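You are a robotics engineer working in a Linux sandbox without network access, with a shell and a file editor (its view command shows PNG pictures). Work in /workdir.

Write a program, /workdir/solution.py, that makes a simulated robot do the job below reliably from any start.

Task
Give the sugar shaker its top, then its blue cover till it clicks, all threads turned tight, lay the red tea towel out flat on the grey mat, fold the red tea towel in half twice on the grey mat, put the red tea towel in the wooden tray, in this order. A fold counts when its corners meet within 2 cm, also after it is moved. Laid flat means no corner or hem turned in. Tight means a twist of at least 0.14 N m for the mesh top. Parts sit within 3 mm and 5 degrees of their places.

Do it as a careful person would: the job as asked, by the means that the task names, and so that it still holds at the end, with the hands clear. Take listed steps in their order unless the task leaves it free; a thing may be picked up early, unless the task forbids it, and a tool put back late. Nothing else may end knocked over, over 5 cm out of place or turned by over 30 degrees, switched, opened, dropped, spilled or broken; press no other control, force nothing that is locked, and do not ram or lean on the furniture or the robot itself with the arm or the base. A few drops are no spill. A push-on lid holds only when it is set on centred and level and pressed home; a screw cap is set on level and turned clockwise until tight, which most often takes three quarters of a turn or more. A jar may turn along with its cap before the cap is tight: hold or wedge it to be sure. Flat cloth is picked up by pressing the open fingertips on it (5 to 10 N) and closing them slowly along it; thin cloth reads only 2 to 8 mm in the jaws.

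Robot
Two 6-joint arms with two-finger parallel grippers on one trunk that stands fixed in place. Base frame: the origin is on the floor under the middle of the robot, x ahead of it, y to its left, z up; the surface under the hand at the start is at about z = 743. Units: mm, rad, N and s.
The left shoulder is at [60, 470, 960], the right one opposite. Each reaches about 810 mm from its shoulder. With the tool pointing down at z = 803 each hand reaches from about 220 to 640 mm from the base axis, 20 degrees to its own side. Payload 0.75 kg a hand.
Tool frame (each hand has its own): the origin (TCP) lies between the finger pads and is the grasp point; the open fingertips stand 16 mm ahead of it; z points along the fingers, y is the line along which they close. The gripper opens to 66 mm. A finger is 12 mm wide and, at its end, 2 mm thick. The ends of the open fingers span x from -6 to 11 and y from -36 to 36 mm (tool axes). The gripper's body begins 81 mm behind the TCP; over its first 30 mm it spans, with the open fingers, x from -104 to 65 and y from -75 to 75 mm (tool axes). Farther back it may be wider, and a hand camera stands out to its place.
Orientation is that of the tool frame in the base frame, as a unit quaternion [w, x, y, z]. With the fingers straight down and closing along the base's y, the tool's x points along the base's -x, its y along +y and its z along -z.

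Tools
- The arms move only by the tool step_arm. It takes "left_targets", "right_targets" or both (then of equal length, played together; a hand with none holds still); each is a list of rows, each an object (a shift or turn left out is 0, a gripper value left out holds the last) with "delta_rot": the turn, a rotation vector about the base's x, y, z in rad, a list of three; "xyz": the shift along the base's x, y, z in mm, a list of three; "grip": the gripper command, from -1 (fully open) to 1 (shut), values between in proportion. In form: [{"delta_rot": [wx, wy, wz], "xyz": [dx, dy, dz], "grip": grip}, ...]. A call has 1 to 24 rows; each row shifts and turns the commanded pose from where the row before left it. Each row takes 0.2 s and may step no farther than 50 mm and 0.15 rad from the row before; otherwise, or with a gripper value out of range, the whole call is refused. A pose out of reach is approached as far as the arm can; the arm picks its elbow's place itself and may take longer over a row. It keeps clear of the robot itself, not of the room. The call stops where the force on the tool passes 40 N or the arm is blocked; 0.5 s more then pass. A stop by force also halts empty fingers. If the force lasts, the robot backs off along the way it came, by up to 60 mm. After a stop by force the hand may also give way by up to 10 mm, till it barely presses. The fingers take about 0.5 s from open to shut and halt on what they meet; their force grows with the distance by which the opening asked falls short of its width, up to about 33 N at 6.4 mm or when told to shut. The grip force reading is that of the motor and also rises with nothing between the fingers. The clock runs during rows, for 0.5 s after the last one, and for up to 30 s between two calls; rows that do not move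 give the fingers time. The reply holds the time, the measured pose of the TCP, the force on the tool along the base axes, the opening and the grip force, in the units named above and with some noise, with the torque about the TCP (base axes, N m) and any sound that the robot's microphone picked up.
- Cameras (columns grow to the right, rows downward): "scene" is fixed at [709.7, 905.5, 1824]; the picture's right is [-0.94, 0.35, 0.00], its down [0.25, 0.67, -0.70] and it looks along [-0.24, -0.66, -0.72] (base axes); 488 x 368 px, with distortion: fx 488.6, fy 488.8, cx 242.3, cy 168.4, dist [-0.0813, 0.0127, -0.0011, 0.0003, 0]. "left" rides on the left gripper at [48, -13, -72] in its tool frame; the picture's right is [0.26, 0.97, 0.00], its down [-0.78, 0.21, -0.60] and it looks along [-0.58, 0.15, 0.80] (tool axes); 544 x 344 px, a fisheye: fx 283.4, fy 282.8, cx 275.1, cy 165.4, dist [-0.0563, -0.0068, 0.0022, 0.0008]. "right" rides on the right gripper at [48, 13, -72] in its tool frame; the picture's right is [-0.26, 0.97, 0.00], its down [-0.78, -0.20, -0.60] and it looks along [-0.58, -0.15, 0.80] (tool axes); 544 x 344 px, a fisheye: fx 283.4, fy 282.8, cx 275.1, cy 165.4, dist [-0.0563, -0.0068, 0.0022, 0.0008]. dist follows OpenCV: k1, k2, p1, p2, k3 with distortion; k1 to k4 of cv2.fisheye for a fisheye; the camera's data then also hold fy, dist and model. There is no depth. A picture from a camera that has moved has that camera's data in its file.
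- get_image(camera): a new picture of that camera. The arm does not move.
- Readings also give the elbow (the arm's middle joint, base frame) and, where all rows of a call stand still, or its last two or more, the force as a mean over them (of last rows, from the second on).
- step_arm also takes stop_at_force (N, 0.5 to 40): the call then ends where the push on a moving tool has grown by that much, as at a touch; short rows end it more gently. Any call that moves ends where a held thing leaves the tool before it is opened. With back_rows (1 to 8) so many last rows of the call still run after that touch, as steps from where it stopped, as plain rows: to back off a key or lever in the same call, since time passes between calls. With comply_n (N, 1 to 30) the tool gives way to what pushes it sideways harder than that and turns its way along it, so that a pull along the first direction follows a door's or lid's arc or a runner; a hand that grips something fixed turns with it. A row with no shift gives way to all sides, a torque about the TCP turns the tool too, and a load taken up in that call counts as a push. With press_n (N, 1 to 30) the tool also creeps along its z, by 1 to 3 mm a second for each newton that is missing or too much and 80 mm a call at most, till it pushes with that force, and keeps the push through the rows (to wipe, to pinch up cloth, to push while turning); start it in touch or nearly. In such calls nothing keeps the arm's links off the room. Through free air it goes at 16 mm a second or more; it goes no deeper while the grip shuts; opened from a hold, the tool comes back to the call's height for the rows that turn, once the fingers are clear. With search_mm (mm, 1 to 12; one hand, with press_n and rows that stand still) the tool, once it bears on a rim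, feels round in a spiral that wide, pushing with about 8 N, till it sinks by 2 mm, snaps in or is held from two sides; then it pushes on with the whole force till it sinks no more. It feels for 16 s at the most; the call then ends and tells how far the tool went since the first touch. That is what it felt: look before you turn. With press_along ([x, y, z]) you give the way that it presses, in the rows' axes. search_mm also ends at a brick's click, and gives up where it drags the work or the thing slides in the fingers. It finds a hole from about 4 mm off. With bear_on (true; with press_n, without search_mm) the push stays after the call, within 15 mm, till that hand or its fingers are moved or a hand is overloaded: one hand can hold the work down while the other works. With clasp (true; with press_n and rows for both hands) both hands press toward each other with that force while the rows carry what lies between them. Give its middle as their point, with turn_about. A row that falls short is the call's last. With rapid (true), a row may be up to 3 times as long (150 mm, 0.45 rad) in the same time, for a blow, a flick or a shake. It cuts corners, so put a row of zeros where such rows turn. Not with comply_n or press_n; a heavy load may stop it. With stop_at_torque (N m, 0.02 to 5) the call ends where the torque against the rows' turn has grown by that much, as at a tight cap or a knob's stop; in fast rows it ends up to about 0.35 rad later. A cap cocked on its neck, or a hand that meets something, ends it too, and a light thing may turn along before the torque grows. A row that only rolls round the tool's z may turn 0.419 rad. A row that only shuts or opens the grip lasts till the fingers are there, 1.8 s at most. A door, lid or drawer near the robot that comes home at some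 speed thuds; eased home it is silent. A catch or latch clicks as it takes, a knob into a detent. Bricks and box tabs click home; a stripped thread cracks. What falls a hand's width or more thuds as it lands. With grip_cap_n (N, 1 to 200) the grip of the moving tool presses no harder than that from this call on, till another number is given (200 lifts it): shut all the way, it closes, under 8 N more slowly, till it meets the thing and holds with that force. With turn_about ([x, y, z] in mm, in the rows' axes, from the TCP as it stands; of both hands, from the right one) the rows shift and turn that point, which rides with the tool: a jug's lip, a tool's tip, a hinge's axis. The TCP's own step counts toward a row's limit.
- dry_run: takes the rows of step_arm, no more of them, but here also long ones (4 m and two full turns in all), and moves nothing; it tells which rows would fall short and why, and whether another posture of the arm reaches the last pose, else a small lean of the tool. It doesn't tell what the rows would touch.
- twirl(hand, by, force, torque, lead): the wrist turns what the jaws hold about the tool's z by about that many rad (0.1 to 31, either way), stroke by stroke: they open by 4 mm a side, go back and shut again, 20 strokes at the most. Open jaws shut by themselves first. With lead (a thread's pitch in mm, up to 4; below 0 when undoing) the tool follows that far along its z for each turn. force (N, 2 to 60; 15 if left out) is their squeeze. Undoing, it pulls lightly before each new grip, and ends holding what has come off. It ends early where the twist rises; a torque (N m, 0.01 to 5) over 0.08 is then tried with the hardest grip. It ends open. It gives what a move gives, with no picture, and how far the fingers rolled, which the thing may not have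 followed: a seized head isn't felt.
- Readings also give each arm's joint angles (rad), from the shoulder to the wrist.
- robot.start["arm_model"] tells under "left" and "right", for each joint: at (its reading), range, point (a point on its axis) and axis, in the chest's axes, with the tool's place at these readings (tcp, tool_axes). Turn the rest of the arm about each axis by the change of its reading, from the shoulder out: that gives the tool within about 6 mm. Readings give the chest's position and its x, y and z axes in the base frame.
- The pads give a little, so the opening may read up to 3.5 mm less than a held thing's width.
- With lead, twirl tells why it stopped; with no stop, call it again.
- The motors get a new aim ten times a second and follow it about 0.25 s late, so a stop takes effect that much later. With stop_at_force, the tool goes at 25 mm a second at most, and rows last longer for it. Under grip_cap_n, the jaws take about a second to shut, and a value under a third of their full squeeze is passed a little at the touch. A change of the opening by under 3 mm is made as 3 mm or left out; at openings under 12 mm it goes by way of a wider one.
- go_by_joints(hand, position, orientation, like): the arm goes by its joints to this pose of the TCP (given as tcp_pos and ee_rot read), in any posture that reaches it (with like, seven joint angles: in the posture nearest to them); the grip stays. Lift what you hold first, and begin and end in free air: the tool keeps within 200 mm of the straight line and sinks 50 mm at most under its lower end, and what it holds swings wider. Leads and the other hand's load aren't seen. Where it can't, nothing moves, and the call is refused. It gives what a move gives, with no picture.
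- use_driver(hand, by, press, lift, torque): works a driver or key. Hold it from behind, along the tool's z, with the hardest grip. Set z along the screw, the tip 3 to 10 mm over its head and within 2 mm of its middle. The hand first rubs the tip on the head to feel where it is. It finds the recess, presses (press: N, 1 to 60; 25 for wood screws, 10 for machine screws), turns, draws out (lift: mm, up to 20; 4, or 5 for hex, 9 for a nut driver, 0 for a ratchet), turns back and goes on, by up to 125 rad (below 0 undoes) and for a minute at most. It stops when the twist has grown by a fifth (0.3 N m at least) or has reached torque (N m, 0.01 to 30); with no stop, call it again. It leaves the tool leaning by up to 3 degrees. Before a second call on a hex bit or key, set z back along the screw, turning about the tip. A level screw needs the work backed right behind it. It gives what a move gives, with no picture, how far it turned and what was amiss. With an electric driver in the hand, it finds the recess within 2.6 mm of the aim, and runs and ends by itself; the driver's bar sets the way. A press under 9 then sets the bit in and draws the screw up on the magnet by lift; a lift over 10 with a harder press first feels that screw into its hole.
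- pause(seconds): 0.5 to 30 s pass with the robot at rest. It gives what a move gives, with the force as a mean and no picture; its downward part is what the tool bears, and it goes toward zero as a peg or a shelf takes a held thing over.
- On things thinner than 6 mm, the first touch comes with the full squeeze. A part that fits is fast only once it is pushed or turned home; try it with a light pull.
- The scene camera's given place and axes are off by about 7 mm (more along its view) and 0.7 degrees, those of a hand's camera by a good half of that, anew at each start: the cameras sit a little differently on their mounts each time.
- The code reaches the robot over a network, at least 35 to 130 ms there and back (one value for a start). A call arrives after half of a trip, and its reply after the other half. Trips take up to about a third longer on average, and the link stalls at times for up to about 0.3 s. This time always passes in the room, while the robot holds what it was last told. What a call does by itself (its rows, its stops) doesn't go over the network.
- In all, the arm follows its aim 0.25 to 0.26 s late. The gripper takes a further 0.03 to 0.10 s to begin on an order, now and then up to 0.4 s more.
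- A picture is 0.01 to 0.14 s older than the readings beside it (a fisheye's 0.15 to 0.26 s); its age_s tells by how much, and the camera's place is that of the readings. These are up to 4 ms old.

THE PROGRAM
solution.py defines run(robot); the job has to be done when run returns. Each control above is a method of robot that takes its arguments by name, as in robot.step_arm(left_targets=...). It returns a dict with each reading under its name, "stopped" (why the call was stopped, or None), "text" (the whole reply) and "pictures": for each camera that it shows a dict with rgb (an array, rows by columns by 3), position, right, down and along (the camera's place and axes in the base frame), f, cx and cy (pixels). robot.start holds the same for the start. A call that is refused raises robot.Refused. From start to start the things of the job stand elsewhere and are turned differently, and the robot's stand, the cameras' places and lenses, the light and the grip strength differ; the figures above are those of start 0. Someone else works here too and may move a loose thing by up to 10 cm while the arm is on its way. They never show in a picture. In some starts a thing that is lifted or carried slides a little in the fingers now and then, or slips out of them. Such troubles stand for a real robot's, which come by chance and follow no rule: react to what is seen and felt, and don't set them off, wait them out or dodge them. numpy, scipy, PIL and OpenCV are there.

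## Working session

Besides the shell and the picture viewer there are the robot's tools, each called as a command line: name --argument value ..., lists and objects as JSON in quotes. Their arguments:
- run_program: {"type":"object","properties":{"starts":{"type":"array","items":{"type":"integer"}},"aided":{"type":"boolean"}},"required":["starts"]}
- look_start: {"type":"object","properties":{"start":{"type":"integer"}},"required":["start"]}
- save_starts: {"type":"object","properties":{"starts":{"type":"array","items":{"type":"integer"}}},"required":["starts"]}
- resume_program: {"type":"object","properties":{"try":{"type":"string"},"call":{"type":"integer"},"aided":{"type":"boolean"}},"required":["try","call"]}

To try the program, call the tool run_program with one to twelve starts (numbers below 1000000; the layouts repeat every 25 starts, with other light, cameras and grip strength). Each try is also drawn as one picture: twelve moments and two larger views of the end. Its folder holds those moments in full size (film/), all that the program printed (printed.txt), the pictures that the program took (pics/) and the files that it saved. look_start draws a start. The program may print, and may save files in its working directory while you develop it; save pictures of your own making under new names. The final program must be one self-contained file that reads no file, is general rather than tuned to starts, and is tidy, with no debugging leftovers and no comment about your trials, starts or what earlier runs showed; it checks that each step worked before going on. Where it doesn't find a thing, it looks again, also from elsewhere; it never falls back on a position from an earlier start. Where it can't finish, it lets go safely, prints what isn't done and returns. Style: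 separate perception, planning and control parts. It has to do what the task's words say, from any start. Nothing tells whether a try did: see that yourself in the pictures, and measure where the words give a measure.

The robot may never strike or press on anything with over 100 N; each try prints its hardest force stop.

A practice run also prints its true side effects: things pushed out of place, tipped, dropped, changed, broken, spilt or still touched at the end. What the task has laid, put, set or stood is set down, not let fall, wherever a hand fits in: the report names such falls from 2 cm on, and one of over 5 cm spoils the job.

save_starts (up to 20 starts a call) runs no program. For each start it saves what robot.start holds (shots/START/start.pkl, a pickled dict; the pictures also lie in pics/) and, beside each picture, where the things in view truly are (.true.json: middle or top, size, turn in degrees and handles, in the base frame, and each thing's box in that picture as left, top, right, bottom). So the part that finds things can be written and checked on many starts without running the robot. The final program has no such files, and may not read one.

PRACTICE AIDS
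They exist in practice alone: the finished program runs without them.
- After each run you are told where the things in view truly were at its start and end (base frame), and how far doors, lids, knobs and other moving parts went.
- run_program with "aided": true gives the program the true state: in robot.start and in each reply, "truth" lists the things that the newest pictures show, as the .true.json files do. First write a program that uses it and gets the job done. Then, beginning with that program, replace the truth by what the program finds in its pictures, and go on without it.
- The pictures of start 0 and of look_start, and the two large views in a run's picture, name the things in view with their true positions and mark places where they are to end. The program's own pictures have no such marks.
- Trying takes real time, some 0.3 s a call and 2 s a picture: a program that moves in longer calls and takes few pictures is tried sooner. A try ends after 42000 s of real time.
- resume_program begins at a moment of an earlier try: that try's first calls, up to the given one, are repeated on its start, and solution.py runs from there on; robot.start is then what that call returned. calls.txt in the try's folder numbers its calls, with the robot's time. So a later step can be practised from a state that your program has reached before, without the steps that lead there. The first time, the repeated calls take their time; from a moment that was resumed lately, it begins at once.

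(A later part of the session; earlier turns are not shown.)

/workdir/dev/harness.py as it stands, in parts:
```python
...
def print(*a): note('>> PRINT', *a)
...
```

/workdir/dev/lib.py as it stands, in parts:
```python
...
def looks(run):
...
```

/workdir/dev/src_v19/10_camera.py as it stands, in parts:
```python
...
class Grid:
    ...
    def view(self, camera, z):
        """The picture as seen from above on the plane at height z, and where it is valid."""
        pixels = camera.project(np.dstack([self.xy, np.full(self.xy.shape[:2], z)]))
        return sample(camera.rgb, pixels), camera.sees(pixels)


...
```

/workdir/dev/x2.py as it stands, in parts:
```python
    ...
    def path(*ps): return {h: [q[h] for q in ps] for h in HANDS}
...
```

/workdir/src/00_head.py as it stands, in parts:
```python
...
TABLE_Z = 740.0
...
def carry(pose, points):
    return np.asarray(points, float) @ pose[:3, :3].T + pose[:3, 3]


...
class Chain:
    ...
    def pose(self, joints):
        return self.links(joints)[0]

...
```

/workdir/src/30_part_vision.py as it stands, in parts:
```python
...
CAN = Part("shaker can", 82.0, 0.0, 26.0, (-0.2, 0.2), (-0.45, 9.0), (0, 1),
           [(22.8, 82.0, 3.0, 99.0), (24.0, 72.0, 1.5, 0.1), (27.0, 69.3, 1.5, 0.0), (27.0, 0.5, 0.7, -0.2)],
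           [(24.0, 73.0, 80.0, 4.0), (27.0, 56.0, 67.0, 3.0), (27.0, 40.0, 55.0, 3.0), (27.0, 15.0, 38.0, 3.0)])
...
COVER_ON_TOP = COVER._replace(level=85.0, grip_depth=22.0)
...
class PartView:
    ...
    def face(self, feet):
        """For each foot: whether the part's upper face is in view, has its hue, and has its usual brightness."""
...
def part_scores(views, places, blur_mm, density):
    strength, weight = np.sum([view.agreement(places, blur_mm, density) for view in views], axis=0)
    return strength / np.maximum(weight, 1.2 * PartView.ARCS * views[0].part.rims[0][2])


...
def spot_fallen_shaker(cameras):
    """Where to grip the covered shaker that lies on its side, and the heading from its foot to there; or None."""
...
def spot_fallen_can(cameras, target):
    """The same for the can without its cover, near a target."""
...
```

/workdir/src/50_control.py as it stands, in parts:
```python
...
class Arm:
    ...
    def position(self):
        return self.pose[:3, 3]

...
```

```bash
cd /workdir/runs; for d in 144_*; do echo "== $d"; sed -n '/toppled/,$p' $d/log.txt | grep -E ">>|rescue_shaker|STOP" | sed -E 's/ \| top.*//' | cut -c1-170 | grep -v "< move_part $" | awk '!(/look/ && (n++%2==0))' | head -16; done
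```

```text
== 144_start450
[55 77s] >> PRINT Setback: toppled
[61 85s] look 9 right rescue_shaker can [372, -197, 770] y-77 t90
[61 85s] >> < best_of [(0.56, [362.0, -198.0, 770.0], -167), (0.54, [203.0, -61.0, 769.0], 93), (0.53, [202.0, -62.0, 768.0], 93), (0.52, [205.0, -61.0, 769.0], 87), (0.5
[77 129s] >> < stand_up 
[81 136s] look 11 right rescue_shaker can [374, -149, 784] y145 t0
[81 136s] >> < rescue_shaker 
[95 154s]    . step_arm  [9] 0.9s r p[372.7, -143.9, 858.2] F[1.3, 1.6, 0.8] M[-0.14, 0.09, -0.03] w0.0 g15.3 stopped in row 1 (right hand): the held thing left the tool;
[95 154s] >> < move_part FAILED the shaker can slipped out of the fingers
[95 154s] >> PRINT Setback: the shaker can slipped out of the fingers
[101 162s] look 17 right rescue_shaker can [368, -156, 784] y143 t0
[101 162s] >> < rescue_shaker 
== 144_start451
[58 80s] >> PRINT Setback: toppled
[64 87s] look 9 right rescue_shaker can [387, -164, 784] y-46 t0
[64 87s] >> < rescue_shaker 
== 144_start452
[59 80s] >> PRINT Setback: toppled
[65 87s] look 11 right rescue_shaker can [452, -134, 770] y-124 t90
[65 87s] >> < best_of [(0.65, [382.0, -318.0, 769.0], -177), (0.65, [382.0, -318.0, 769.0], -177), (0.64, [378.0, -316.0, 769.0], 177), (0.64, [378.0, -316.0, 769.0], 177
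[69 102s] look 13 right rescue_shaker can [452, -134, 770] y-124 t90
[69 102s] >> < best_of [(0.5, [207.0, -268.0, 769.0], -83), (0.49, [208.0, -278.0, 769.0], -83), (0.47, [243.0, -174.0, 769.0], -87), (0.47, [242.0, -185.0, 768.0], -87),
[74 121s] look 15 left rescue_shaker can [452, -134, 770] y-124 t90
[74 121s] >> < best_of [(0.65, [457.0, -141.0, 769.0], -33), (0.62, [208.0, 110.0, 770.0], 87), (0.62, [208.0, 110.0, 770.0], 87), (0.6, [457.0, -141.0, 769.0], -33), (0.
[79 140s] look 17 right rescue_shaker can [452, -134, 770] y-124 t90
[79 140s] >> < best_of [(0.64, [490.0, -317.0, 769.0], -3), (0.63, [490.0, -315.0, 769.0], 3), (0.63, [490.0, -315.0, 769.0], 3), (0.62, [492.0, -317.0, 769.0], -3), (0.6
[83 155s] look 19 right rescue_shaker can [452, -134, 770] y-124 t90
[83 155s] >> < best_of [(0.44, [308.0, -185.0, 769.0], 97), (0.41, [309.0, -188.0, 769.0], 97), (0.41, [366.0, -337.0, 769.0], -177), (0.41, [366.0, -337.0, 769.0], -177)
[83 155s] >> < rescue_shaker 
[145 269s] >> PRINT Setback: the shaker can was not found
[149 275s] look 48 left rescue_shaker can [452, -134, 770] y-124 t90
[149 275s] >> < best_of [(0.5, [206.0, 423.0, 769.0], 83), (0.47, [206.0, 419.0, 769.0], 83), (0.46, [203.0, 404.0, 768.0], -97), (0.45, [202.0, 390.0, 768.0], -97), (0.3
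[153 291s] look 50 left rescue_shaker can [452, -134, 770] y-124 t90
== 144_start453
[66 91s] >> PRINT Setback: toppled
[72 99s] look 11 right rescue_shaker can [479, -202, 770] y-84 t90
[72 99s] >> < best_of [(0.61, [490.0, -201.0, 770.0], 7), (0.6, [490.0, -203.0, 769.0], 3), (0.52, [466.0, -204.0, 769.0], -173), (0.5, [466.0, -203.0, 769.0], -177), (0.
[86 134s] >> < stand_up 
[90 139s] look 13 right rescue_shaker can [370, -159, 770] y-10 t90
[90 139s] >> < best_of [(0.6, [370.0, -149.0, 769.0], 83), (0.56, [371.0, -149.0, 770.0], 77), (0.5, [366.0, -173.0, 768.0], -103), (0.47, [367.0, -173.0, 769.0], -97), (
[104 175s] >> < stand_up 
[108 182s] look 15 right rescue_shaker can [373, -147, 784] y37 t0
[108 182s] >> < rescue_shaker 
== 144_start454
[62 83s] >> PRINT Setback: toppled
[68 91s] look 11 right rescue_shaker can [393, -156, 770] y-17 t90
[68 91s] >> < best_of [(0.63, [385.0, -169.0, 768.0], -107), (0.62, [314.0, -323.0, 769.0], -177), (0.62, [314.0, -323.0, 769.0], -177), (0.6, [311.0, -321.0, 769.0], 177
[72 106s] look 13 right rescue_shaker can [393, -156, 770] y-17 t90
[72 106s] >> < best_of [(0.67, [386.0, -169.0, 769.0], -107), (0.6, [291.0, -320.0, 769.0], -177), (0.6, [291.0, -320.0, 769.0], -177), (0.59, [289.0, -318.0, 769.0], 177
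[88 149s] >> < stand_up 
[92 156s] look 15 right rescue_shaker can [373, -152, 784] y-116 t0
[92 156s] >> < rescue_shaker 
== 144_start455
[65 88s] >> PRINT Setback: toppled
[71 96s] look 11 right rescue_shaker can [401, -47, 770] y20 t90
[71 96s] >> < best_of [(0.6, [393.0, -35.0, 768.0], 113), (0.57, [394.0, -36.0, 769.0], 107), (0.52, [406.0, -69.0, 769.0], -67), (0.52, [406.0, -69.0, 769.0], -67), (0.5
[75 112s] look 13 right rescue_shaker can [401, -47, 770] y20 t90
[75 112s] >> < best_of [(0.49, [393.0, -36.0, 769.0], 107), (0.48, [391.0, -36.0, 769.0], 113), (0.43, [401.0, -58.0, 769.0], -67), (0.41, [401.0, -59.0, 768.0], -73), (0
[80 132s] look 15 left rescue_shaker can [401, -47, 770] y20 t90
[80 132s] >> < best_of [(0.62, [206.0, 110.0, 771.0], 87), (0.59, [204.0, 74.0, 771.0], -93), (0.59, [204.0, 74.0, 771.0], -93), (0.58, [203.0, 110.0, 772.0], 93), (0.56,
[84 146s] look 17 left rescue_shaker can [401, -47, 770] y20 t90
[84 146s] >> < best_of [(0.38, [351.0, 157.0, 768.0], 3), (0.35, [362.0, 156.0, 769.0], 3), (0.33, [284.0, 154.0, 768.0], 93), (0.33, [377.0, -4.0, 770.0], 107), (0.33, [
[84 146s] >> < rescue_shaker 
[161 291s] >> PRINT Setback: the shaker can was not found
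[165 298s] look 52 left rescue_shaker can [401, -47, 770] y20 t90
[165 298s] >> < best_of [(0.49, [205.0, 421.0, 769.0], 83), (0.46, [204.0, 418.0, 769.0], 83), (0.46, [200.0, 383.0, 768.0], -97), (0.42, [201.0, 389.0, 768.0], -97), (0.
[169 313s] look 54 left rescue_shaker can [401, -47, 770] y20 t90
[169 313s] >> < best_of [(0.6, [206.0, 110.0, 771.0], 87), (0.6, [206.0, 110.0, 771.0], 87), (0.59, [203.0, 108.0, 771.0], 93), (0.58, [206.0, 72.0, 772.0], -87), (0.58, 
[173 328s] look 56 left rescue_shaker can [401, -47, 770] y20 t90
== 144_start456
[137 190s] >> PRINT Setback: toppled
[152 209s]    . step_arm  [2] 1.9s r p[251.9, -68.9, 864.9] F[-1.4, -2.0, -0.6] M[0.12, -0.13, 0.02] w0.0 g23.5 stopped in row 2 (right hand): the held thing left the too
[152 209s] >> < move_part FAILED the mesh top slipped out of the fingers
[152 209s] >> PRINT Setback: the mesh top slipped out of the fingers
[158 216s] look 28 right rescue_shaker can [214, -72, 779] y-41 t18
[158 216s] >> < rescue_shaker 
[240 377s] >> PRINT Setback: the shaker can was not found
[244 384s] look 65 left rescue_shaker can [214, -72, 779] y-41 t18
[244 384s] >> < best_of [(0.45, [518.0, 298.0, 768.0], -13), (0.42, [518.0, 301.0, 769.0], -7), (0.38, [377.0, 344.0, 768.0], -97), (0.38, [342.0, 361.0, 769.0], 103), (0
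[249 402s] look 67 right rescue_shaker can [214, -72, 779] y-41 t18
[249 402s] >> < rescue_shaker 
== 144_start457
[137 192s] >> PRINT Setback: toppled
[213 334s] >> PRINT Setback: the shaker can was not found
[217 342s] look 55 left rescue_shaker can [543, -224, 27] y169 t89
[217 342s] >> < best_of [(0.54, [206.0, 339.0, 770.0], 93), (0.53, [206.0, 318.0, 770.0], -93), (0.52, [208.0, 317.0, 769.0], -87), (0.51, [205.0, 318.0, 769.0], -93), (0
[221 358s] look 57 left rescue_shaker can [543, -224, 27] y169 t89
[221 358s] >> < best_of [(0.45, [377.0, 342.0, 768.0], -97), (0.43, [376.0, 342.0, 768.0], -93), (0.43, [375.0, 351.0, 770.0], -77), (0.42, [386.0, 387.0, 768.0], 77), (0
[225 374s] look 59 left rescue_shaker can [543, -224, 27] y169 t89
[225 374s] >> < best_of [(0.63, [208.0, 108.0, 771.0], 93), (0.63, [208.0, 108.0, 770.0], 93), (0.62, [210.0, 111.0, 770.0], 87), (0.62, [210.0, 111.0, 770.0], 87), (0.62
[229 389s] look 61 left rescue_shaker can [543, -224, 27] y169 t89
[229 389s] >> < best_of [(0.4, [312.0, 156.0, 769.0], 3), (0.39, [312.0, 157.0, 769.0], 3), (0.35, [288.0, 155.0, 768.0], 93), (0.35, [289.0, 157.0, 769.0], 177), (0.34, 
[229 389s] >> < rescue_shaker 
== 144_start461
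== 144_start462
```

```bash
cd /workdir; ls; wc -l src/*; grep -n "spot_fallen_can\|LYING_FIT\|BARREL\|TABLE_AREA\|def laid_over\|def best_of\|def face" src/*.py
```

```text
dev
pics
runs
shots
solution.py
src
start0
view
   166 src/00_head.py
   273 src/10_camera.py
   232 src/20_cloth_vision.py
   222 src/30_part_vision.py
   254 src/50_control.py
   108 src/60_setup.py
   538 src/65_shaker.py
    96 src/68_cloth.py
   409 src/70_spread.py
   218 src/74_fold.py
    21 src/90_run.py
  2537 total
src/00_head.py:21:TABLE_AREA = (220.0, 860.0, -720.0, 700.0)
src/10_camera.py:106:    colours, valid = Grid(TABLE_AREA, 8.0).view(camera, TABLE_Z)
src/10_camera.py:153:    grid = Grid(TABLE_AREA, 5.0)
src/20_cloth_vision.py:24:        self.cameras, self.grid = cameras, Grid(TABLE_AREA, self.STEP)
src/20_cloth_vision.py:220:    grid = Grid(TABLE_AREA, step)
src/30_part_vision.py:28:LYING_FIT = 0.53
src/30_part_vision.py:37:BARREL = CAN._replace(height=0.0, contrast=(-3, 1), rims=[(27.0, -34.5, 1.5, 0.0), (27.0, 34.5, 1.0, 0.0)],
src/30_part_vision.py:39:BARREL_ENDS = [BARREL._replace(rims=BARREL.rims + [(23.5, end, 1.5, 0.0)],
src/30_part_vision.py:40:                               walls=BARREL.walls + [(24.0, end - 8, end - 1, 3.0)]) for end in (47.0, 58.0)]
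src/30_part_vision.py:100:    def face(self, feet):
src/30_part_vision.py:181:def laid_over(cameras, point, angle):
src/30_part_vision.py:187:def best_of(fits, least):
src/30_part_vision.py:195:    grid = Grid(TABLE_AREA, 3.0)
src/30_part_vision.py:209:def spot_fallen_can(cameras, target):
src/30_part_vision.py:214:        views = [PartView(camera, BARREL) for camera in local]
src/30_part_vision.py:218:        for part, angle in itertools.product(BARREL_ENDS, axis + np.radians([-3, 3, 177, 183])):
src/30_part_vision.py:222:    return best_of(fits, LYING_FIT)
src/65_shaker.py:57:    for pair in zip(*(spot_part([scene], part, TABLE_AREA)[:2] for part in (landmark, parts[0]))):
src/65_shaker.py:299:            fallen = COVER_ON_TOP in parts and spot_fallen_shaker(cameras) or spot_fallen_can(cameras, target)
```

```bash
cd /workdir; cat src/90_run.py; cat dev/build.sh
```

```text
# ======================================================================================
# The job
# ======================================================================================

def run(robot):
    rig = Rig(robot)
    steps = [("get ready", lambda: persist(rig, lambda count: calibrate(rig), 2)),
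             ("give the sugar shaker its top and its cover", lambda: assemble_shaker(rig)),
             ("lay out and fold the red tea towel and put it in the tray",
              lambda: persist(rig, lambda count: fold_and_store(rig, count), 20, put_towel_down))]
    try:
        while steps:
            steps[0][1]()
            del steps[0]
        retire(rig, HANDS)
    except Failure as failure:
        print("Stopped:", failure)
    for name, _ in steps:
        print("Not done:", name)
#!/bin/bash
cd /workdir
if [ -z "$1" ]; then cat src/*.py > solution.py; else cat src/[0-8]*.py dev/harness.py $(for n in "$@"; do echo dev/$n.py; done) > solution.py; fi
python3 - <<'P'
import re
s=open('/workdir/solution.py').read()
open('/workdir/solution.py','w').write(re.sub(r'\n+(?=# ====+\n# )','\n\n\n',s))
P
python3 dev/names.py && date
```

```bash
cd /workdir; cat src/30_part_vision.py; sed -n 270,345p src/65_shaker.py; cat dev/lib.py | head -60
```

```text
# ======================================================================================
# Perception: the shaker's parts
# ======================================================================================

# A rim of a round part has a radius, a height, a weight in a fit, and a slope by which it stands out from what rises
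# above it, which decides how much of its far side shows. A stretch of wall has a radius, two heights and a weight.
# The level is that of the part's foot over the table; blueness and brightness are ranges for its upper face, and the
# contrast is the mix of the two in which its outline shows best.
Part = collections.namedtuple("Part", "name height level grip_depth blueness brightness contrast rims walls")
CAN = Part("shaker can", 82.0, 0.0, 26.0, (-0.2, 0.2), (-0.45, 9.0), (0, 1),
           [(22.8, 82.0, 3.0, 99.0), (24.0, 72.0, 1.5, 0.1), (27.0, 69.3, 1.5, 0.0), (27.0, 0.5, 0.7, -0.2)],
           [(24.0, 73.0, 80.0, 4.0), (27.0, 56.0, 67.0, 3.0), (27.0, 40.0, 55.0, 3.0), (27.0, 15.0, 38.0, 3.0)])
TOP = Part("mesh top", 21.0, 0.0, 18.5, (-0.22, 0.22), (-1.6, -0.15), (0, 1),
           [(23.2, 21.0, 2.0, 99.0), (28.0, 0.0, 1.5, 0.0), (28.0, 12.5, 1.0, 0.5), (24.4, 20.0, 1.0, 1.2),
            (24.4, 13.0, 1.0, 0.0)], [(28.0, 1.0, 11.5, 2.0), (24.4, 14.0, 19.5, 1.0)])
COVER = Part("blue cover", 13.0, 0.0, 10.5, (0.22, 9.0), (-9.0, 9.0), (1, 0),
             [(27.5, 12.5, 2.0, 99.0), (28.0, 0.0, 1.5, 0.0)], [(28.0, 1.0, 11.5, 2.0)])
TOP_ON_CAN = TOP._replace(level=72.5, grip_depth=21.0)
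COVER_ON_TOP = COVER._replace(level=85.0, grip_depth=22.0)
OVERTURNED = {TOP.name: TOP._replace(rims=[(28.0, 21.0, 2.0, 99.0), (25.0, 21.0, 1.0, 99.0), (28.0, 8.5, 1.0, 0.0)],
                                     walls=[(28.0, 9.5, 20.0, 2.0)]),
              COVER.name: COVER._replace(rims=[(28.0, 13.0, 2.0, 99.0), (28.0, 0.5, 1.5, 0.0)])}
COVER_MOUTH = COVER._replace(contrast=(0, 1), rims=[(24.5, 13.0, 2.0, 99.0)], walls=[(28.0, 1.0, 11.5, 0.0)])
SIDE_ON_FIT = 0.33
GOOD_FIT = 0.43
CLEAR_FIT = 0.49
LYING_FIT = 0.53

# The covered shaker as it shows from the side, about the middle of its cover.
COVER_SIDE = COVER._replace(rims=[(27.5, 6.0, 2.0, 99.0), (27.5, 6.0, 1.0, 0.0), (28.0, -6.5, 2.0, 0.0)],
                            walls=[(28.0, -5.5, 5.0, 2.0)])
BODY_SIDE = CAN._replace(rims=[(28.0, -19.0, 1.0, 0.0), (27.0, -91.0, 1.0, -99.0), (27.0, -91.0, 1.0, 0.0)],
                         walls=[(27.0, low, low + 15, 2.0) for low in (-88.0, -72.0, -56.0, -40.0)])

# The can's barrel as it shows from the side, about its middle, and the same with the bare neck or the top at one end.
BARREL = CAN._replace(height=0.0, contrast=(-3, 1), rims=[(27.0, -34.5, 1.5, 0.0), (27.0, 34.5, 1.0, 0.0)],
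                      walls=[(27.0, low, low + 15, 3.0) for low in (-32.0, -16.0, 0.0, 16.0)])
BARREL_ENDS = [BARREL._replace(rims=BARREL.rims + [(23.5, end, 1.5, 0.0)],
                               walls=BARREL.walls + [(24.0, end - 8, end - 1, 3.0)]) for end in (47.0, 58.0)]


class PartView:
    """How well the outline of a part, put at trial places, agrees with the edges in one picture."""

    ARCS = 16

    def __init__(self, camera, part):
        self.camera, self.part = camera, part
        logs = np.log(camera.rgb + 20.0)
        logs -= np.median(logs[logs.min(2) >= np.percentile(logs.min(2), 90)], axis=0)
        self.blueness, self.brightness = cv2.GaussianBlur(logs[..., 2] - logs[..., 0], (0, 0), 0.5), logs.mean(2)
        self.shade = part.contrast[0] * self.blueness + part.contrast[1] * self.brightness
        self.slopes = {}

    def slope(self, blur):
        blur = round(blur, 1)
        if blur not in self.slopes:
            self.slopes[blur] = blur * np.dstack(np.gradient(cv2.GaussianBlur(self.shade, (0, 0), blur))[::-1])
        return self.slopes[blur]

    def rim_arcs(self, feet, density):
        """For each foot, short arcs of the rims as seen from it, and the weights of those that face the camera."""
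        rims = np.repeat(np.array(self.part.rims), self.ARCS, 0)[:, :, None]
        angles = np.tile(np.linspace(0, 2 * np.pi, self.ARCS * density, endpoint=False), len(self.part.rims))
        outward = np.stack([np.cos(angles), np.sin(angles), 0 * angles], 1).reshape(-1, density, 3)
        arcs = rims[:, 0, None] * outward + rims[:, 1, None] * UP
        sight = (self.camera.position - feet)[:, None] - arcs.mean(1)
        shows = np.sum(sight * outward.mean(1), -1) > -rims[:, 3, 0] * sight[..., 2] + 8.0
        return np.broadcast_to(arcs, (len(feet),) + arcs.shape), shows * rims[:, 2, 0]

    def wall_lines(self, feet, density):
        """The same for the walls' outlines."""
        walls = np.repeat(np.array(self.part.walls), 2, 0)
        sight = (self.camera.position - feet)[:, None, :2]
        share = walls[:, 0] / length(sight)
        sides = np.resize([1, -1], len(walls))
        angles = np.arctan2(sight[..., 1], sight[..., 0]) + np.arccos(np.minimum(share, 1)) * sides
        lines = (walls[:, :1] * np.stack([np.cos(angles), np.sin(angles), 0 * angles], -1))[:, :, None]
        steepness = (self.camera.position - feet)[:, 2:] - walls[:, 2]
        return (lines + np.linspace(walls[:, 1], walls[:, 2], density).T[..., None] * UP,
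                (share < 0.8) * walls[:, 3] / np.hypot(1, steepness / length(sight)))

    def agreement(self, places, blur_mm, density):
        """Edge strength and weight of the outline in view, for rows of x, y, z and, optionally, two tilts."""
        camera, feet = self.camera, places[:, :3]
        pieces = zip(self.rim_arcs(feet, density), self.wall_lines(feet, density))
        model, weight = (np.concatenate(pair, 1) for pair in pieces)
        if places.shape[1] > 3:
            model = model + np.cross(np.pad(places[:, 3:], ((0, 0), (0, 1)))[:, None, None], model)
        pixels = camera.project(feet[:, None, None] + model)
        weight = weight * camera.sees(pixels).all(-1)
        along = unit(np.gradient(pixels, axis=2))
        distance = np.median(length(camera.position - feet - self.part.height * UP))
        slope = sample(self.slope(max(0.8, blur_mm * camera.focal[0] / distance)), pixels)
        edge = np.abs(np.mean(slope[..., 0] * along[..., 1] - slope[..., 1] * along[..., 0], -1))
        strength = (edge / (length(slope).mean(-1) + 0.003)) ** 4 * np.minimum(edge / 0.1, 1.0) ** 0.25
        return np.sum(strength * weight, 1), weight.sum(1)

    def face(self, feet):
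        """For each foot: whether the part's upper face is in view, has its hue, and has its usual brightness."""
        spots = np.array([[0, 0, 0], [13, 0, 0], [-13, 0, 0], [0, 13, 0], [0, -13, 0]]) + self.part.height * UP
        pixels = self.camera.project(feet[:, None] + spots)
        tests = [self.camera.sees(pixels).sum(1) >= 4]
        for image, (low, high) in ((self.blueness, self.part.blueness), (self.brightness, self.part.brightness)):
            value = np.median(sample(image, pixels), axis=1)
            tests.append(tests[-1] & (value > low) & (value < high))
        return np.array(tests)


def part_scores(views, places, blur_mm, density):
    strength, weight = np.sum([view.agreement(places, blur_mm, density) for view in views], axis=0)
    return strength / np.maximum(weight, 1.2 * PartView.ARCS * views[0].part.rims[0][2])


def spot_part(cameras, part, area):
    """The likeliest places of the part's foot in an area, the best first."""
    views, grid = [PartView(camera, part) for camera in cameras], Grid(area, 3.0)
    places = np.dstack([grid.xy, np.full(grid.xy.shape[:2], TABLE_Z + 1 + part.level)]).reshape(-1, 3)
    _, likely, usual = np.any([view.face(places) for view in views], axis=0)
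    scores = np.zeros(len(places), np.float32)
    for batch in np.array_split(np.flatnonzero(likely), 1 + likely.sum() // 4000) if likely.any() else []:
        scores[batch] = part_scores(views, places[batch], 1.5, 2)
    scores = (scores + 0.06 * usual).reshape(grid.xy.shape[:2])
    peaks = np.flatnonzero((scores == cv2.dilate(scores, disc(6))) & (scores > 0))
    return places[peaks[np.argsort(-scores.flat[peaks])]]


def fit_part(cameras, part, guess, spread):
    """The part's frame near a guess at its foot, and its score; the spread is of x, y, z and, if given, two tilts."""
    views = [PartView(camera, part) for camera in cameras]
    spread = np.array(spread, float)
    guess = place = np.r_[guess, np.zeros(len(spread) - 3)]
    steps = np.array([1.0, 1.0, 1.0, 0.03, 0.03])[:len(spread)]
    reaches = [np.arange(-int(2.5 * size / step), int(2.5 * size / step) + 1) * step
               for size, step in zip(spread, (1.5, 1.5, 3.0, 1.0, 1.0))]
    moves = np.array(list(itertools.product(*reaches)))
    near = np.array(list(itertools.product((0, -1, 1), repeat=len(spread)))) * steps
    for moves, blur in [(moves, 1.0)] + [(near * size, max(0.7 * size, 0.3)) for size in np.repeat([1.0, 0.5, 0.2], 4)]:
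        places = place + moves
        scores = part_scores(views, places, blur, 5)
        place = places[np.argmax(scores - 0.005 * np.sum(((places - guess) / spread) ** 2, 1))]
    score = part_scores(views, place[None], 0.6, 5)[0]
    return frame(place[:3], turn(np.pad(place[3:], (0, 6 - len(place))))), score


def perforation(camera, centre):
    """How far the strongest fine ripple on a level face stands out from the grain."""
    points = centre + np.mgrid[-16:16:0.5, -16:16:0.5, :1].T[0]
    shade = np.log(sample(camera.rgb, camera.project(points)).mean(2) + 20)
    window = np.outer(np.hanning(64), np.hanning(64))
    spectrum = np.abs(np.fft.fft2((shade - cv2.GaussianBlur(shade, (0, 0), 2)) * window))
    frequency = np.hypot(*np.meshgrid(*[np.fft.fftfreq(64, 0.5)] * 2))
    band = spectrum[np.abs(frequency - 0.45) < 0.15]
    return band.max() / (np.median(band) + 0.05)


def lies_overturned(camera, part, foot):
    """Whether a loose top or cover shows its hollow side in a picture from close by."""
    if part is TOP:
        return perforation(camera, foot + TOP.height * UP) < 15
    foot = fit_part([camera], part, foot, (4, 4, 1.5))[0][:3, 3]
    return fit_part([camera], COVER_MOUTH, foot, (0.3, 0.3, 0.3))[1] > 0.58


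def match_parts(cameras, parts, target, shadowed=None):
    """The part that shows best near a target, its foot and whether all pictures show it, or None; beside a shadowed
    place it has to show clearly."""
    area, matches = np.repeat(target[:2], 2) + [-170, 170, -200, 200], []
    for part in parts:
        views = [PartView(camera, part) for camera in cameras]
        for place in spot_part(cameras, part, area)[:4]:
            pose, score = fit_part(cameras, part, place, (3, 3, 2))
            in_view, hue, usual = np.mean([view.face(pose[None, :3, 3])[:, 0] for view in views], axis=0)
            doubtful = shadowed is not None and length(pose[:3, 3] - shadowed) < 100
            if hue > 0 and score + 0.08 * (usual - 0.4) > (CLEAR_FIT if doubtful else GOOD_FIT):
                matches.append((score + 0.1 * (in_view + usual), part, pose[:3, 3], in_view == 1))
    return max(matches, key=lambda match: match[0])[1:] if matches else None


def laid_over(cameras, point, angle):
    """The frame of a round part that lies at a point with its axis along a heading, and the cameras in that frame."""
    lying = frame(at_height(point, TABLE_Z + 29), turn(angle * UP) @ turn(np.pi / 2 * LEFT))
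    return lying, [camera.placed(inverse(lying) @ camera.pose) for camera in cameras]


def best_of(fits, least):
    """What follows the score in the fit with the highest one, or None if that is too low."""
    best = max(fits, key=lambda fit: fit[0], default=[0.0])
    return best[1:] if best[0] > least else None


def spot_fallen_shaker(cameras):
    """Where to grip the covered shaker that lies on its side, and the heading from its foot to there; or None."""
    grid = Grid(TABLE_AREA, 3.0)
    blue = np.zeros(grid.xy.shape[:2], np.float32)
    for camera in cameras:
        colours, valid = grid.view(camera, TABLE_Z + 41)
        blue += valid & (colours[..., 2] > 1.8 * colours[..., 0] + 20)
    blue, fits = cv2.GaussianBlur(blue, (0, 0), 6), []
    for angle in np.radians(np.arange(0, 360, 8)) if blue.max() > 0.1 else []:
        lying, local = laid_over(cameras, grid.xy.reshape(-1, 2)[blue.argmax()], angle)
        cover, score = fit_part(local, COVER_SIDE, np.zeros(3), (0.5, 4, 5))
        score += fit_part(local, BODY_SIDE, cover[:3, 3], (0.5, 1.5, 1))[1]
        fits.append((score / 2, carry(lying @ cover, -38 * UP), angle))
    return best_of(fits, GOOD_FIT)


def spot_fallen_can(cameras, target):
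    """The same for the can without its cover, near a target."""
    raster, trials, fits = np.mgrid[:1, -170:170:4.0, -170:170:4.0].reshape(3, -1).T, [], []
    for angle in np.radians(np.arange(0, 180, 10)):
        lying, local = laid_over(cameras, target, angle)
        views = [PartView(camera, BARREL) for camera in local]
        scores = part_scores(views, raster, 1.5, 2) * np.any([view.face(raster)[1] for view in views], axis=0)
        trials.append((scores.max(), carry(lying, raster[scores.argmax()]), angle))
    for _, middle, axis in sorted(trials, key=lambda trial: trial[0])[-4:]:
        for part, angle in itertools.product(BARREL_ENDS, axis + np.radians([-3, 3, 177, 183])):
            lying, local = laid_over(cameras, middle, angle)
            barrel, score = fit_part(local, part, np.zeros(3), (1, 5, 7))
            fits.append((score, carry(lying @ barrel, 18 * UP), angle))
    return best_of(fits, LYING_FIT)
    if not all(arm.reaches(shifted(start, shift)) for shift in (np.zeros(3), -75 * start[:3, 2])):
        azimuth = min(angle, angle + np.pi, key=lambda azimuth: abs(wrap(azimuth - arm.bearing(middle))))
        start = arm.leaned(middle - 8 * UP, tool_pose(middle, azimuth))
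        route = [tip_pose(goal + 20 * UP, turn((arm.bearing(goal) + 0.6 - azimuth) * UP) @ start[:3, :3])]
    retire(rig, [other(hand)])
    rig.move({hand: [arm.leaned(middle + 110 * UP, axes) for axes in (upright(arm, middle), start)]}, grip=OPEN)
    rig.settle({hand: shifted(start, -55 * start[:3, 2])}, speed=100.0)
    rig.move({hand: start}, speed=60.0, rest=1)
    rig.hold_still([hand], [SHUT, None])
    for poses in (shifted(arm.pose, 45 * UP), [shifted(pose, 30 * UP) for pose in route], shifted(route[-1], 5 * UP)):
        carry_part(rig, hand, CAN, poses, speed=100.0)
    put_back(rig)
    return goal


def working_hands(rig):
    """The places of the hands that are not out at their sides."""
    return [arm.position for arm in rig.arms.values() if abs(arm.position[1]) < 560]


def rescue_shaker(rig, parts):
    """Stands the shaker, whose uppermost part is one of these, up again if it has fallen over."""
    for target in working_hands(rig) + [work_place(rig)]:
        for _ in range(8):
            hand = nearest_hand(rig, target)
            retire(rig, [other(hand)])
            cameras = look_twice(rig, hand, target, 270.0)
            if match_parts(cameras, parts, target):
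                return
            fallen = COVER_ON_TOP in parts and spot_fallen_shaker(cameras) or spot_fallen_can(cameras, target)
            if fallen is None:
                break
            target = fallen[0] if length((fallen[0] - target)[:2]) > 50 else stand_up(rig, *fallen)


def persist(rig, step, tries, recover=put_back):
    """Runs a step, which is told how many tries have failed, until it works; an unusable picture fails it too."""
    for count in range(tries):
        try:
            return step(count)
        except (Failure, ValueError, cv2.error) as failure:
            print("Setback:", failure)
            with contextlib.suppress(Failure):
                recover(rig)
            if count == tries - 1 or count and isinstance(failure, GivenUp):
                raise GivenUp(failure) from failure


def fetch_part(rig, parts, goals, hints=()):
    """Finds one of the parts and stands it at its goal; gives which it is, its foot and where it was found."""
    found, hints = [], list(hints)

    def step(count):
        if count:
            hints[:0] = working_hands(rig) + found[-1:]
        part, foot = find_part(rig, parts, hints)
        found.append(foot)
        goal = foot_at(rig, part, goals[parts.index(part)])
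        if length((foot - goal)[:2]) > 12:
            move_part(rig, part, foot, goal)
            foot = goal
        return part, foot, found[0]

    def recover(rig):
        put_back(rig)
        if parts[0] not in (TOP, COVER):
            rescue_shaker(rig, parts)

    return persist(rig, step, 7, recover)


# ======================================================================================
# Planning: assembling the shaker
# ======================================================================================

WOUND_BACK = -2.75
import glob,os
_src=''.join(open(f).read() for f in sorted(glob.glob('/workdir/src/[0-8]*.py')))
exec(compile(_src,'lib','exec'))
import pickle,json,time,sys
from mont import mont
np.set_printoptions(precision=2,suppress=True,linewidth=200)
def bgr(a): return np.clip(a[...,::-1],0,255).astype(np.uint8).copy()
def looks(run):
    L=pickle.load(open(f'/workdir/runs/{run}/looks.pkl','rb'))
    for l in L:
        c=Camera.__new__(Camera); c.__dict__.update(l['cam'])
        if c.rgb.ndim<3: c.rgb=cv2.imdecode(c.rgb,1)[...,::-1]; c.clear=cv2.imdecode(c.clear,0)
        c.rgb=c.rgb.astype(np.float32); c.clear=c.clear.astype(np.float32); l['cam']=c
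        l['T']={t['name']:t for t in l['truth'] or []}
        if 'red tea towel' in l['T'] and 'grey mat' in l['T']:
            m=l['T']['grey mat']; true=frame(m['top'],turn(np.radians(m['yaw']+90)*UP)); l['to_cal']=mat_frame(l['mat'])@inverse(true)
            l['corners']=carry(l['to_cal'],np.array(l['T']['red tea towel']['own_corners']))
    return L
def label(im,t):
    cv2.putText(im,t,(4,14),0,0.5,(0,0,0),3); cv2.putText(im,t,(4,14),0,0.5,(0,255,255),1); return im
```

```bash
cd /workdir; python3 - <<'P'
import sys
sys.path.insert(0,'dev'); from ed import sub
sub('src/30_part_vision.py',"""BARREL = CAN._replace(height=0.0, contrast=(-3, 1), rims=[(27.0, -34.5, 1.5, 0.0), (27.0, 34.5, 1.0, 0.0)],
                      walls=""","""BARREL = CAN._replace(height=0.0, contrast=(-3, 1), brightness=(-9.0, -0.15),
                      rims=[(27.0, -34.5, 1.5, 0.0), (27.0, 34.5, 1.0, 0.0)],
                      walls=""")
sub('src/30_part_vision.py',"""        scores = part_scores(views, raster, 1.5, 2) * np.any([view.face(raster)[1] for view in views], axis=0)
""","""        likely = np.any([view.face(raster)[2] for view in views], axis=0) & (carry(lying, raster)[:, 0] > 245)
        scores = part_scores(views, raster, 1.5, 2) * likely
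""")
sub('src/30_part_vision.py',"LYING_FIT = 0.53","LYING_FIT = 0.47")
P
cat > dev/t_fc.py <<'P'
from lib import *
import multiprocessing as mp
def job(run):
    import lib
    out=[]
    L=[l for l in looks(run) if l['tag']=='rescue_shaker']
    for i in range(0,len(L)-1,2):
        a,b=L[i],L[i+1]
        cams=[a['cam'],b['cam']]
        can=[t for n,t in {**a['T'],**b['T']}.items() if 'can' in n or 'shaker' in n]
        tgt=a.get('target')
        if tgt is None:
            c=a['cam']; d=c.pose[:3,2]; tgt=c.position+d*(TABLE_Z+40-c.position[2])/d[2]
        lib.best_of=lambda fits,least: max(fits,key=lambda f:f[0])
        r=lib.spot_fallen_can(cams,np.array(tgt))
        out.append(f"{run} {i} tgt {np.round(tgt)} score {r[0]:.2f} at {np.round(r[1])} true {[ (t.get('middle') or t.get('top')) for t in can]}")
    return out
if __name__=='__main__':
    runs=sorted(os.path.basename(p) for p in glob.glob('/workdir/runs/144_start*') if os.path.exists(p+'/looks.pkl'))
    with mp.Pool(6) as p:
        for o in p.map(job,runs): print('\n'.join(o))
P
cd dev; nproc; time timeout 280 python3 t_fc.py
```

```text
2
144_start450 0 tgt [ 350. -173.  780.] score 0.55 at [ 363. -197.  769.] true [None]
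144_start450 2 tgt [ 383. -144.  780.] score 0.41 at [ 290. -260.  769.] true [None]
144_start450 4 tgt [ 389. -138.  780.] score 0.40 at [ 544. -267.  769.] true [None]
144_start451 0 tgt [ 408. -144.  780.] score 0.37 at [ 546. -165.  768.] true [None]
144_start452 0 tgt [ 492. -145.  780.] score 0.49 at [ 459. -141.  769.] true [None]
144_start452 2 tgt [ 400. -312.  780.] score 0.52 at [ 460. -140.  770.] true [None]
144_start452 4 tgt [321. -10. 780.] score 0.70 at [ 459. -144.  769.] true [None]
144_start452 6 tgt [ 466. -134.  780.] score 0.60 at [303.  19. 769.] true [None]
144_start452 8 tgt [ 505. -314.  780.] score 0.34 at [ 563. -250.  769.] true [None]
144_start452 10 tgt [384. 482. 780.] score 0.38 at [379. 352. 769.] true [None]
144_start452 12 tgt [321.  -8. 780.] score 0.69 at [ 456. -143.  770.] true [None]
144_start452 14 tgt [ 469. -133.  780.] score 0.60 at [303.  25. 769.] true [None]
144_start452 16 tgt [ 507. -316.  780.] score 0.34 at [ 563. -250.  769.] true [None]
144_start453 0 tgt [ 459. -171.  780.] score 0.61 at [ 490. -201.  770.] true [None]
144_start453 2 tgt [ 379. -143.  780.] score 0.60 at [ 370. -149.  769.] true [None]
144_start453 4 tgt [ 383. -141.  780.] score 0.39 at [ 552. -262.  769.] true [None]
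144_start454 0 tgt [ 433. -204.  780.] score 0.62 at [ 385. -168.  768.] true [None]
144_start454 2 tgt [ 395. -162.  780.] score 0.66 at [ 386. -169.  769.] true [None]
144_start454 4 tgt [ 377. -141.  780.] score 0.42 at [ 283. -262.  769.] true [None]
144_start455 0 tgt [332. -29. 780.] score 0.59 at [393. -36. 768.] true [None]
144_start455 2 tgt [397. -24. 780.] score 0.49 at [393. -36. 769.] true [None]
144_start455 4 tgt [317.  -5. 780.] score 0.44 at [408. -64. 768.] true [None]
144_start455 6 tgt [206.  98. 780.] score 0.52 at [405. -66. 769.] true [None]
144_start455 8 tgt [384. 477. 780.] score 0.39 at [378. 343. 768.] true [None]
144_start455 10 tgt [317.  -6. 780.] score 0.47 at [396. -35. 769.] true [None]
144_start455 12 tgt [202.  99. 780.] score 0.50 at [404. -61. 770.] true [None]
144_start456 0 tgt [258. -58. 780.] score 0.34 at [407. 115. 769.] true [None]
144_start456 2 tgt [384. 479. 780.] score 0.45 at [519. 298. 768.] true [None]
144_start456 4 tgt [327.   3. 780.] score 0.39 at [245.  91. 769.] true [None]
144_start457 0 tgt [388. 473. 780.] score 0.58 at [525. 330. 769.] true [None]
144_start457 2 tgt [209. 327. 780.] score 0.44 at [377. 342. 768.] true [None]
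144_start457 4 tgt [324.  -8. 780.] score 0.42 at [ 301. -201.  769.] true [None]
144_start457 6 tgt [204.  93. 780.] score 0.40 at [312. 156. 769.] true [None]
144_start461 0 tgt [ 511. -290.  780.] score 0.55 at [ 578. -498.  768.] true [None]
144_start462 0 tgt [ 504. -255.  780.] score 0.38 at [ 441. -179.  768.] true [None]
144_start462 2 tgt [327.  -3. 780.] score 0.36 at [247. 129. 769.] true [None]
144_start462 4 tgt [211.  34. 780.] score 0.36 at [ 315. -125.  769.] true [None]
real	2m36.173s
user	4m44.284s
sys	0m10.783s
```

```bash
cd /workdir; python3 - <<'P'
import sys
sys.path.insert(0,'dev'); from ed import sub
sub('src/30_part_vision.py','''def spot_fallen_can(cameras, target):
    """The same for the can without its cover, near a target."""
    raster, trials, fits = np.mgrid[:1, -170:170:4.0, -170:170:4.0].reshape(3, -1).T, [], []''','''def spot_fallen_can(cameras, target, reach):
    """The same for the can without its cover, within some reach of a target."""
    raster, trials, fits = np.mgrid[:1, -reach:reach:4.0, -reach:reach:4.0].reshape(3, -1).T, [], []''')
sub('src/65_shaker.py','''            fallen = COVER_ON_TOP in parts and spot_fallen_shaker(cameras) or spot_fallen_can(cameras, target)
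''','''            fallen = COVER_ON_TOP in parts and spot_fallen_shaker(cameras)
            fallen = fallen or spot_fallen_can(cameras, target, 48) or spot_fallen_can(cameras, target, 170)
''')
sub('src/90_run.py','count), 20, put','count), 17, put')
P
cd dev; timeout 60 python3 - <<'P'
from lib import *
L=[l for l in looks('144_start452') if l['tag']=='rescue_shaker']
print(spot_fallen_can([L[6]['cam'],L[7]['cam']],np.array([459,-144,769.]),48))
P
cd ..; dev/build.sh; awk 'length>120' solution.py | wc -l; tail -20 solution.py; grep -n "truth\|open(\|pickle\|imwrite" solution.py; python3 -c "import solution"; cp solution.py dev/clean_145.py
```

```text
(array([ 458.67, -140.87,  769.  ]), np.float64(5.707226654021458))
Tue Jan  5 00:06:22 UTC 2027
0

# ======================================================================================
# The job
# ======================================================================================

def run(robot):
    rig = Rig(robot)
    steps = [("get ready", lambda: persist(rig, lambda count: calibrate(rig), 2)),
             ("give the sugar shaker its top and its cover", lambda: assemble_shaker(rig)),
             ("lay out and fold the red tea towel and put it in the tray",
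              lambda: persist(rig, lambda count: fold_and_store(rig, count), 17, put_towel_down))]
    try:
        while steps:
            steps[0][1]()
            del steps[0]
        retire(rig, HANDS)
    except Failure as failure:
        print("Stopped:", failure)
    for name, _ in steps:
        print("Not done:", name)
```

```bash
cd /workdir; sed -i 's/count), 17, put/count), 16, put/' src/90_run.py; dev/build.sh; grep -n "16, put" solution.py; cp solution.py dev/clean_145.py
```

```text
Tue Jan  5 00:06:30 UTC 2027
2536:              lambda: persist(rig, lambda count: fold_and_store(rig, count), 16, put_towel_down))]
```

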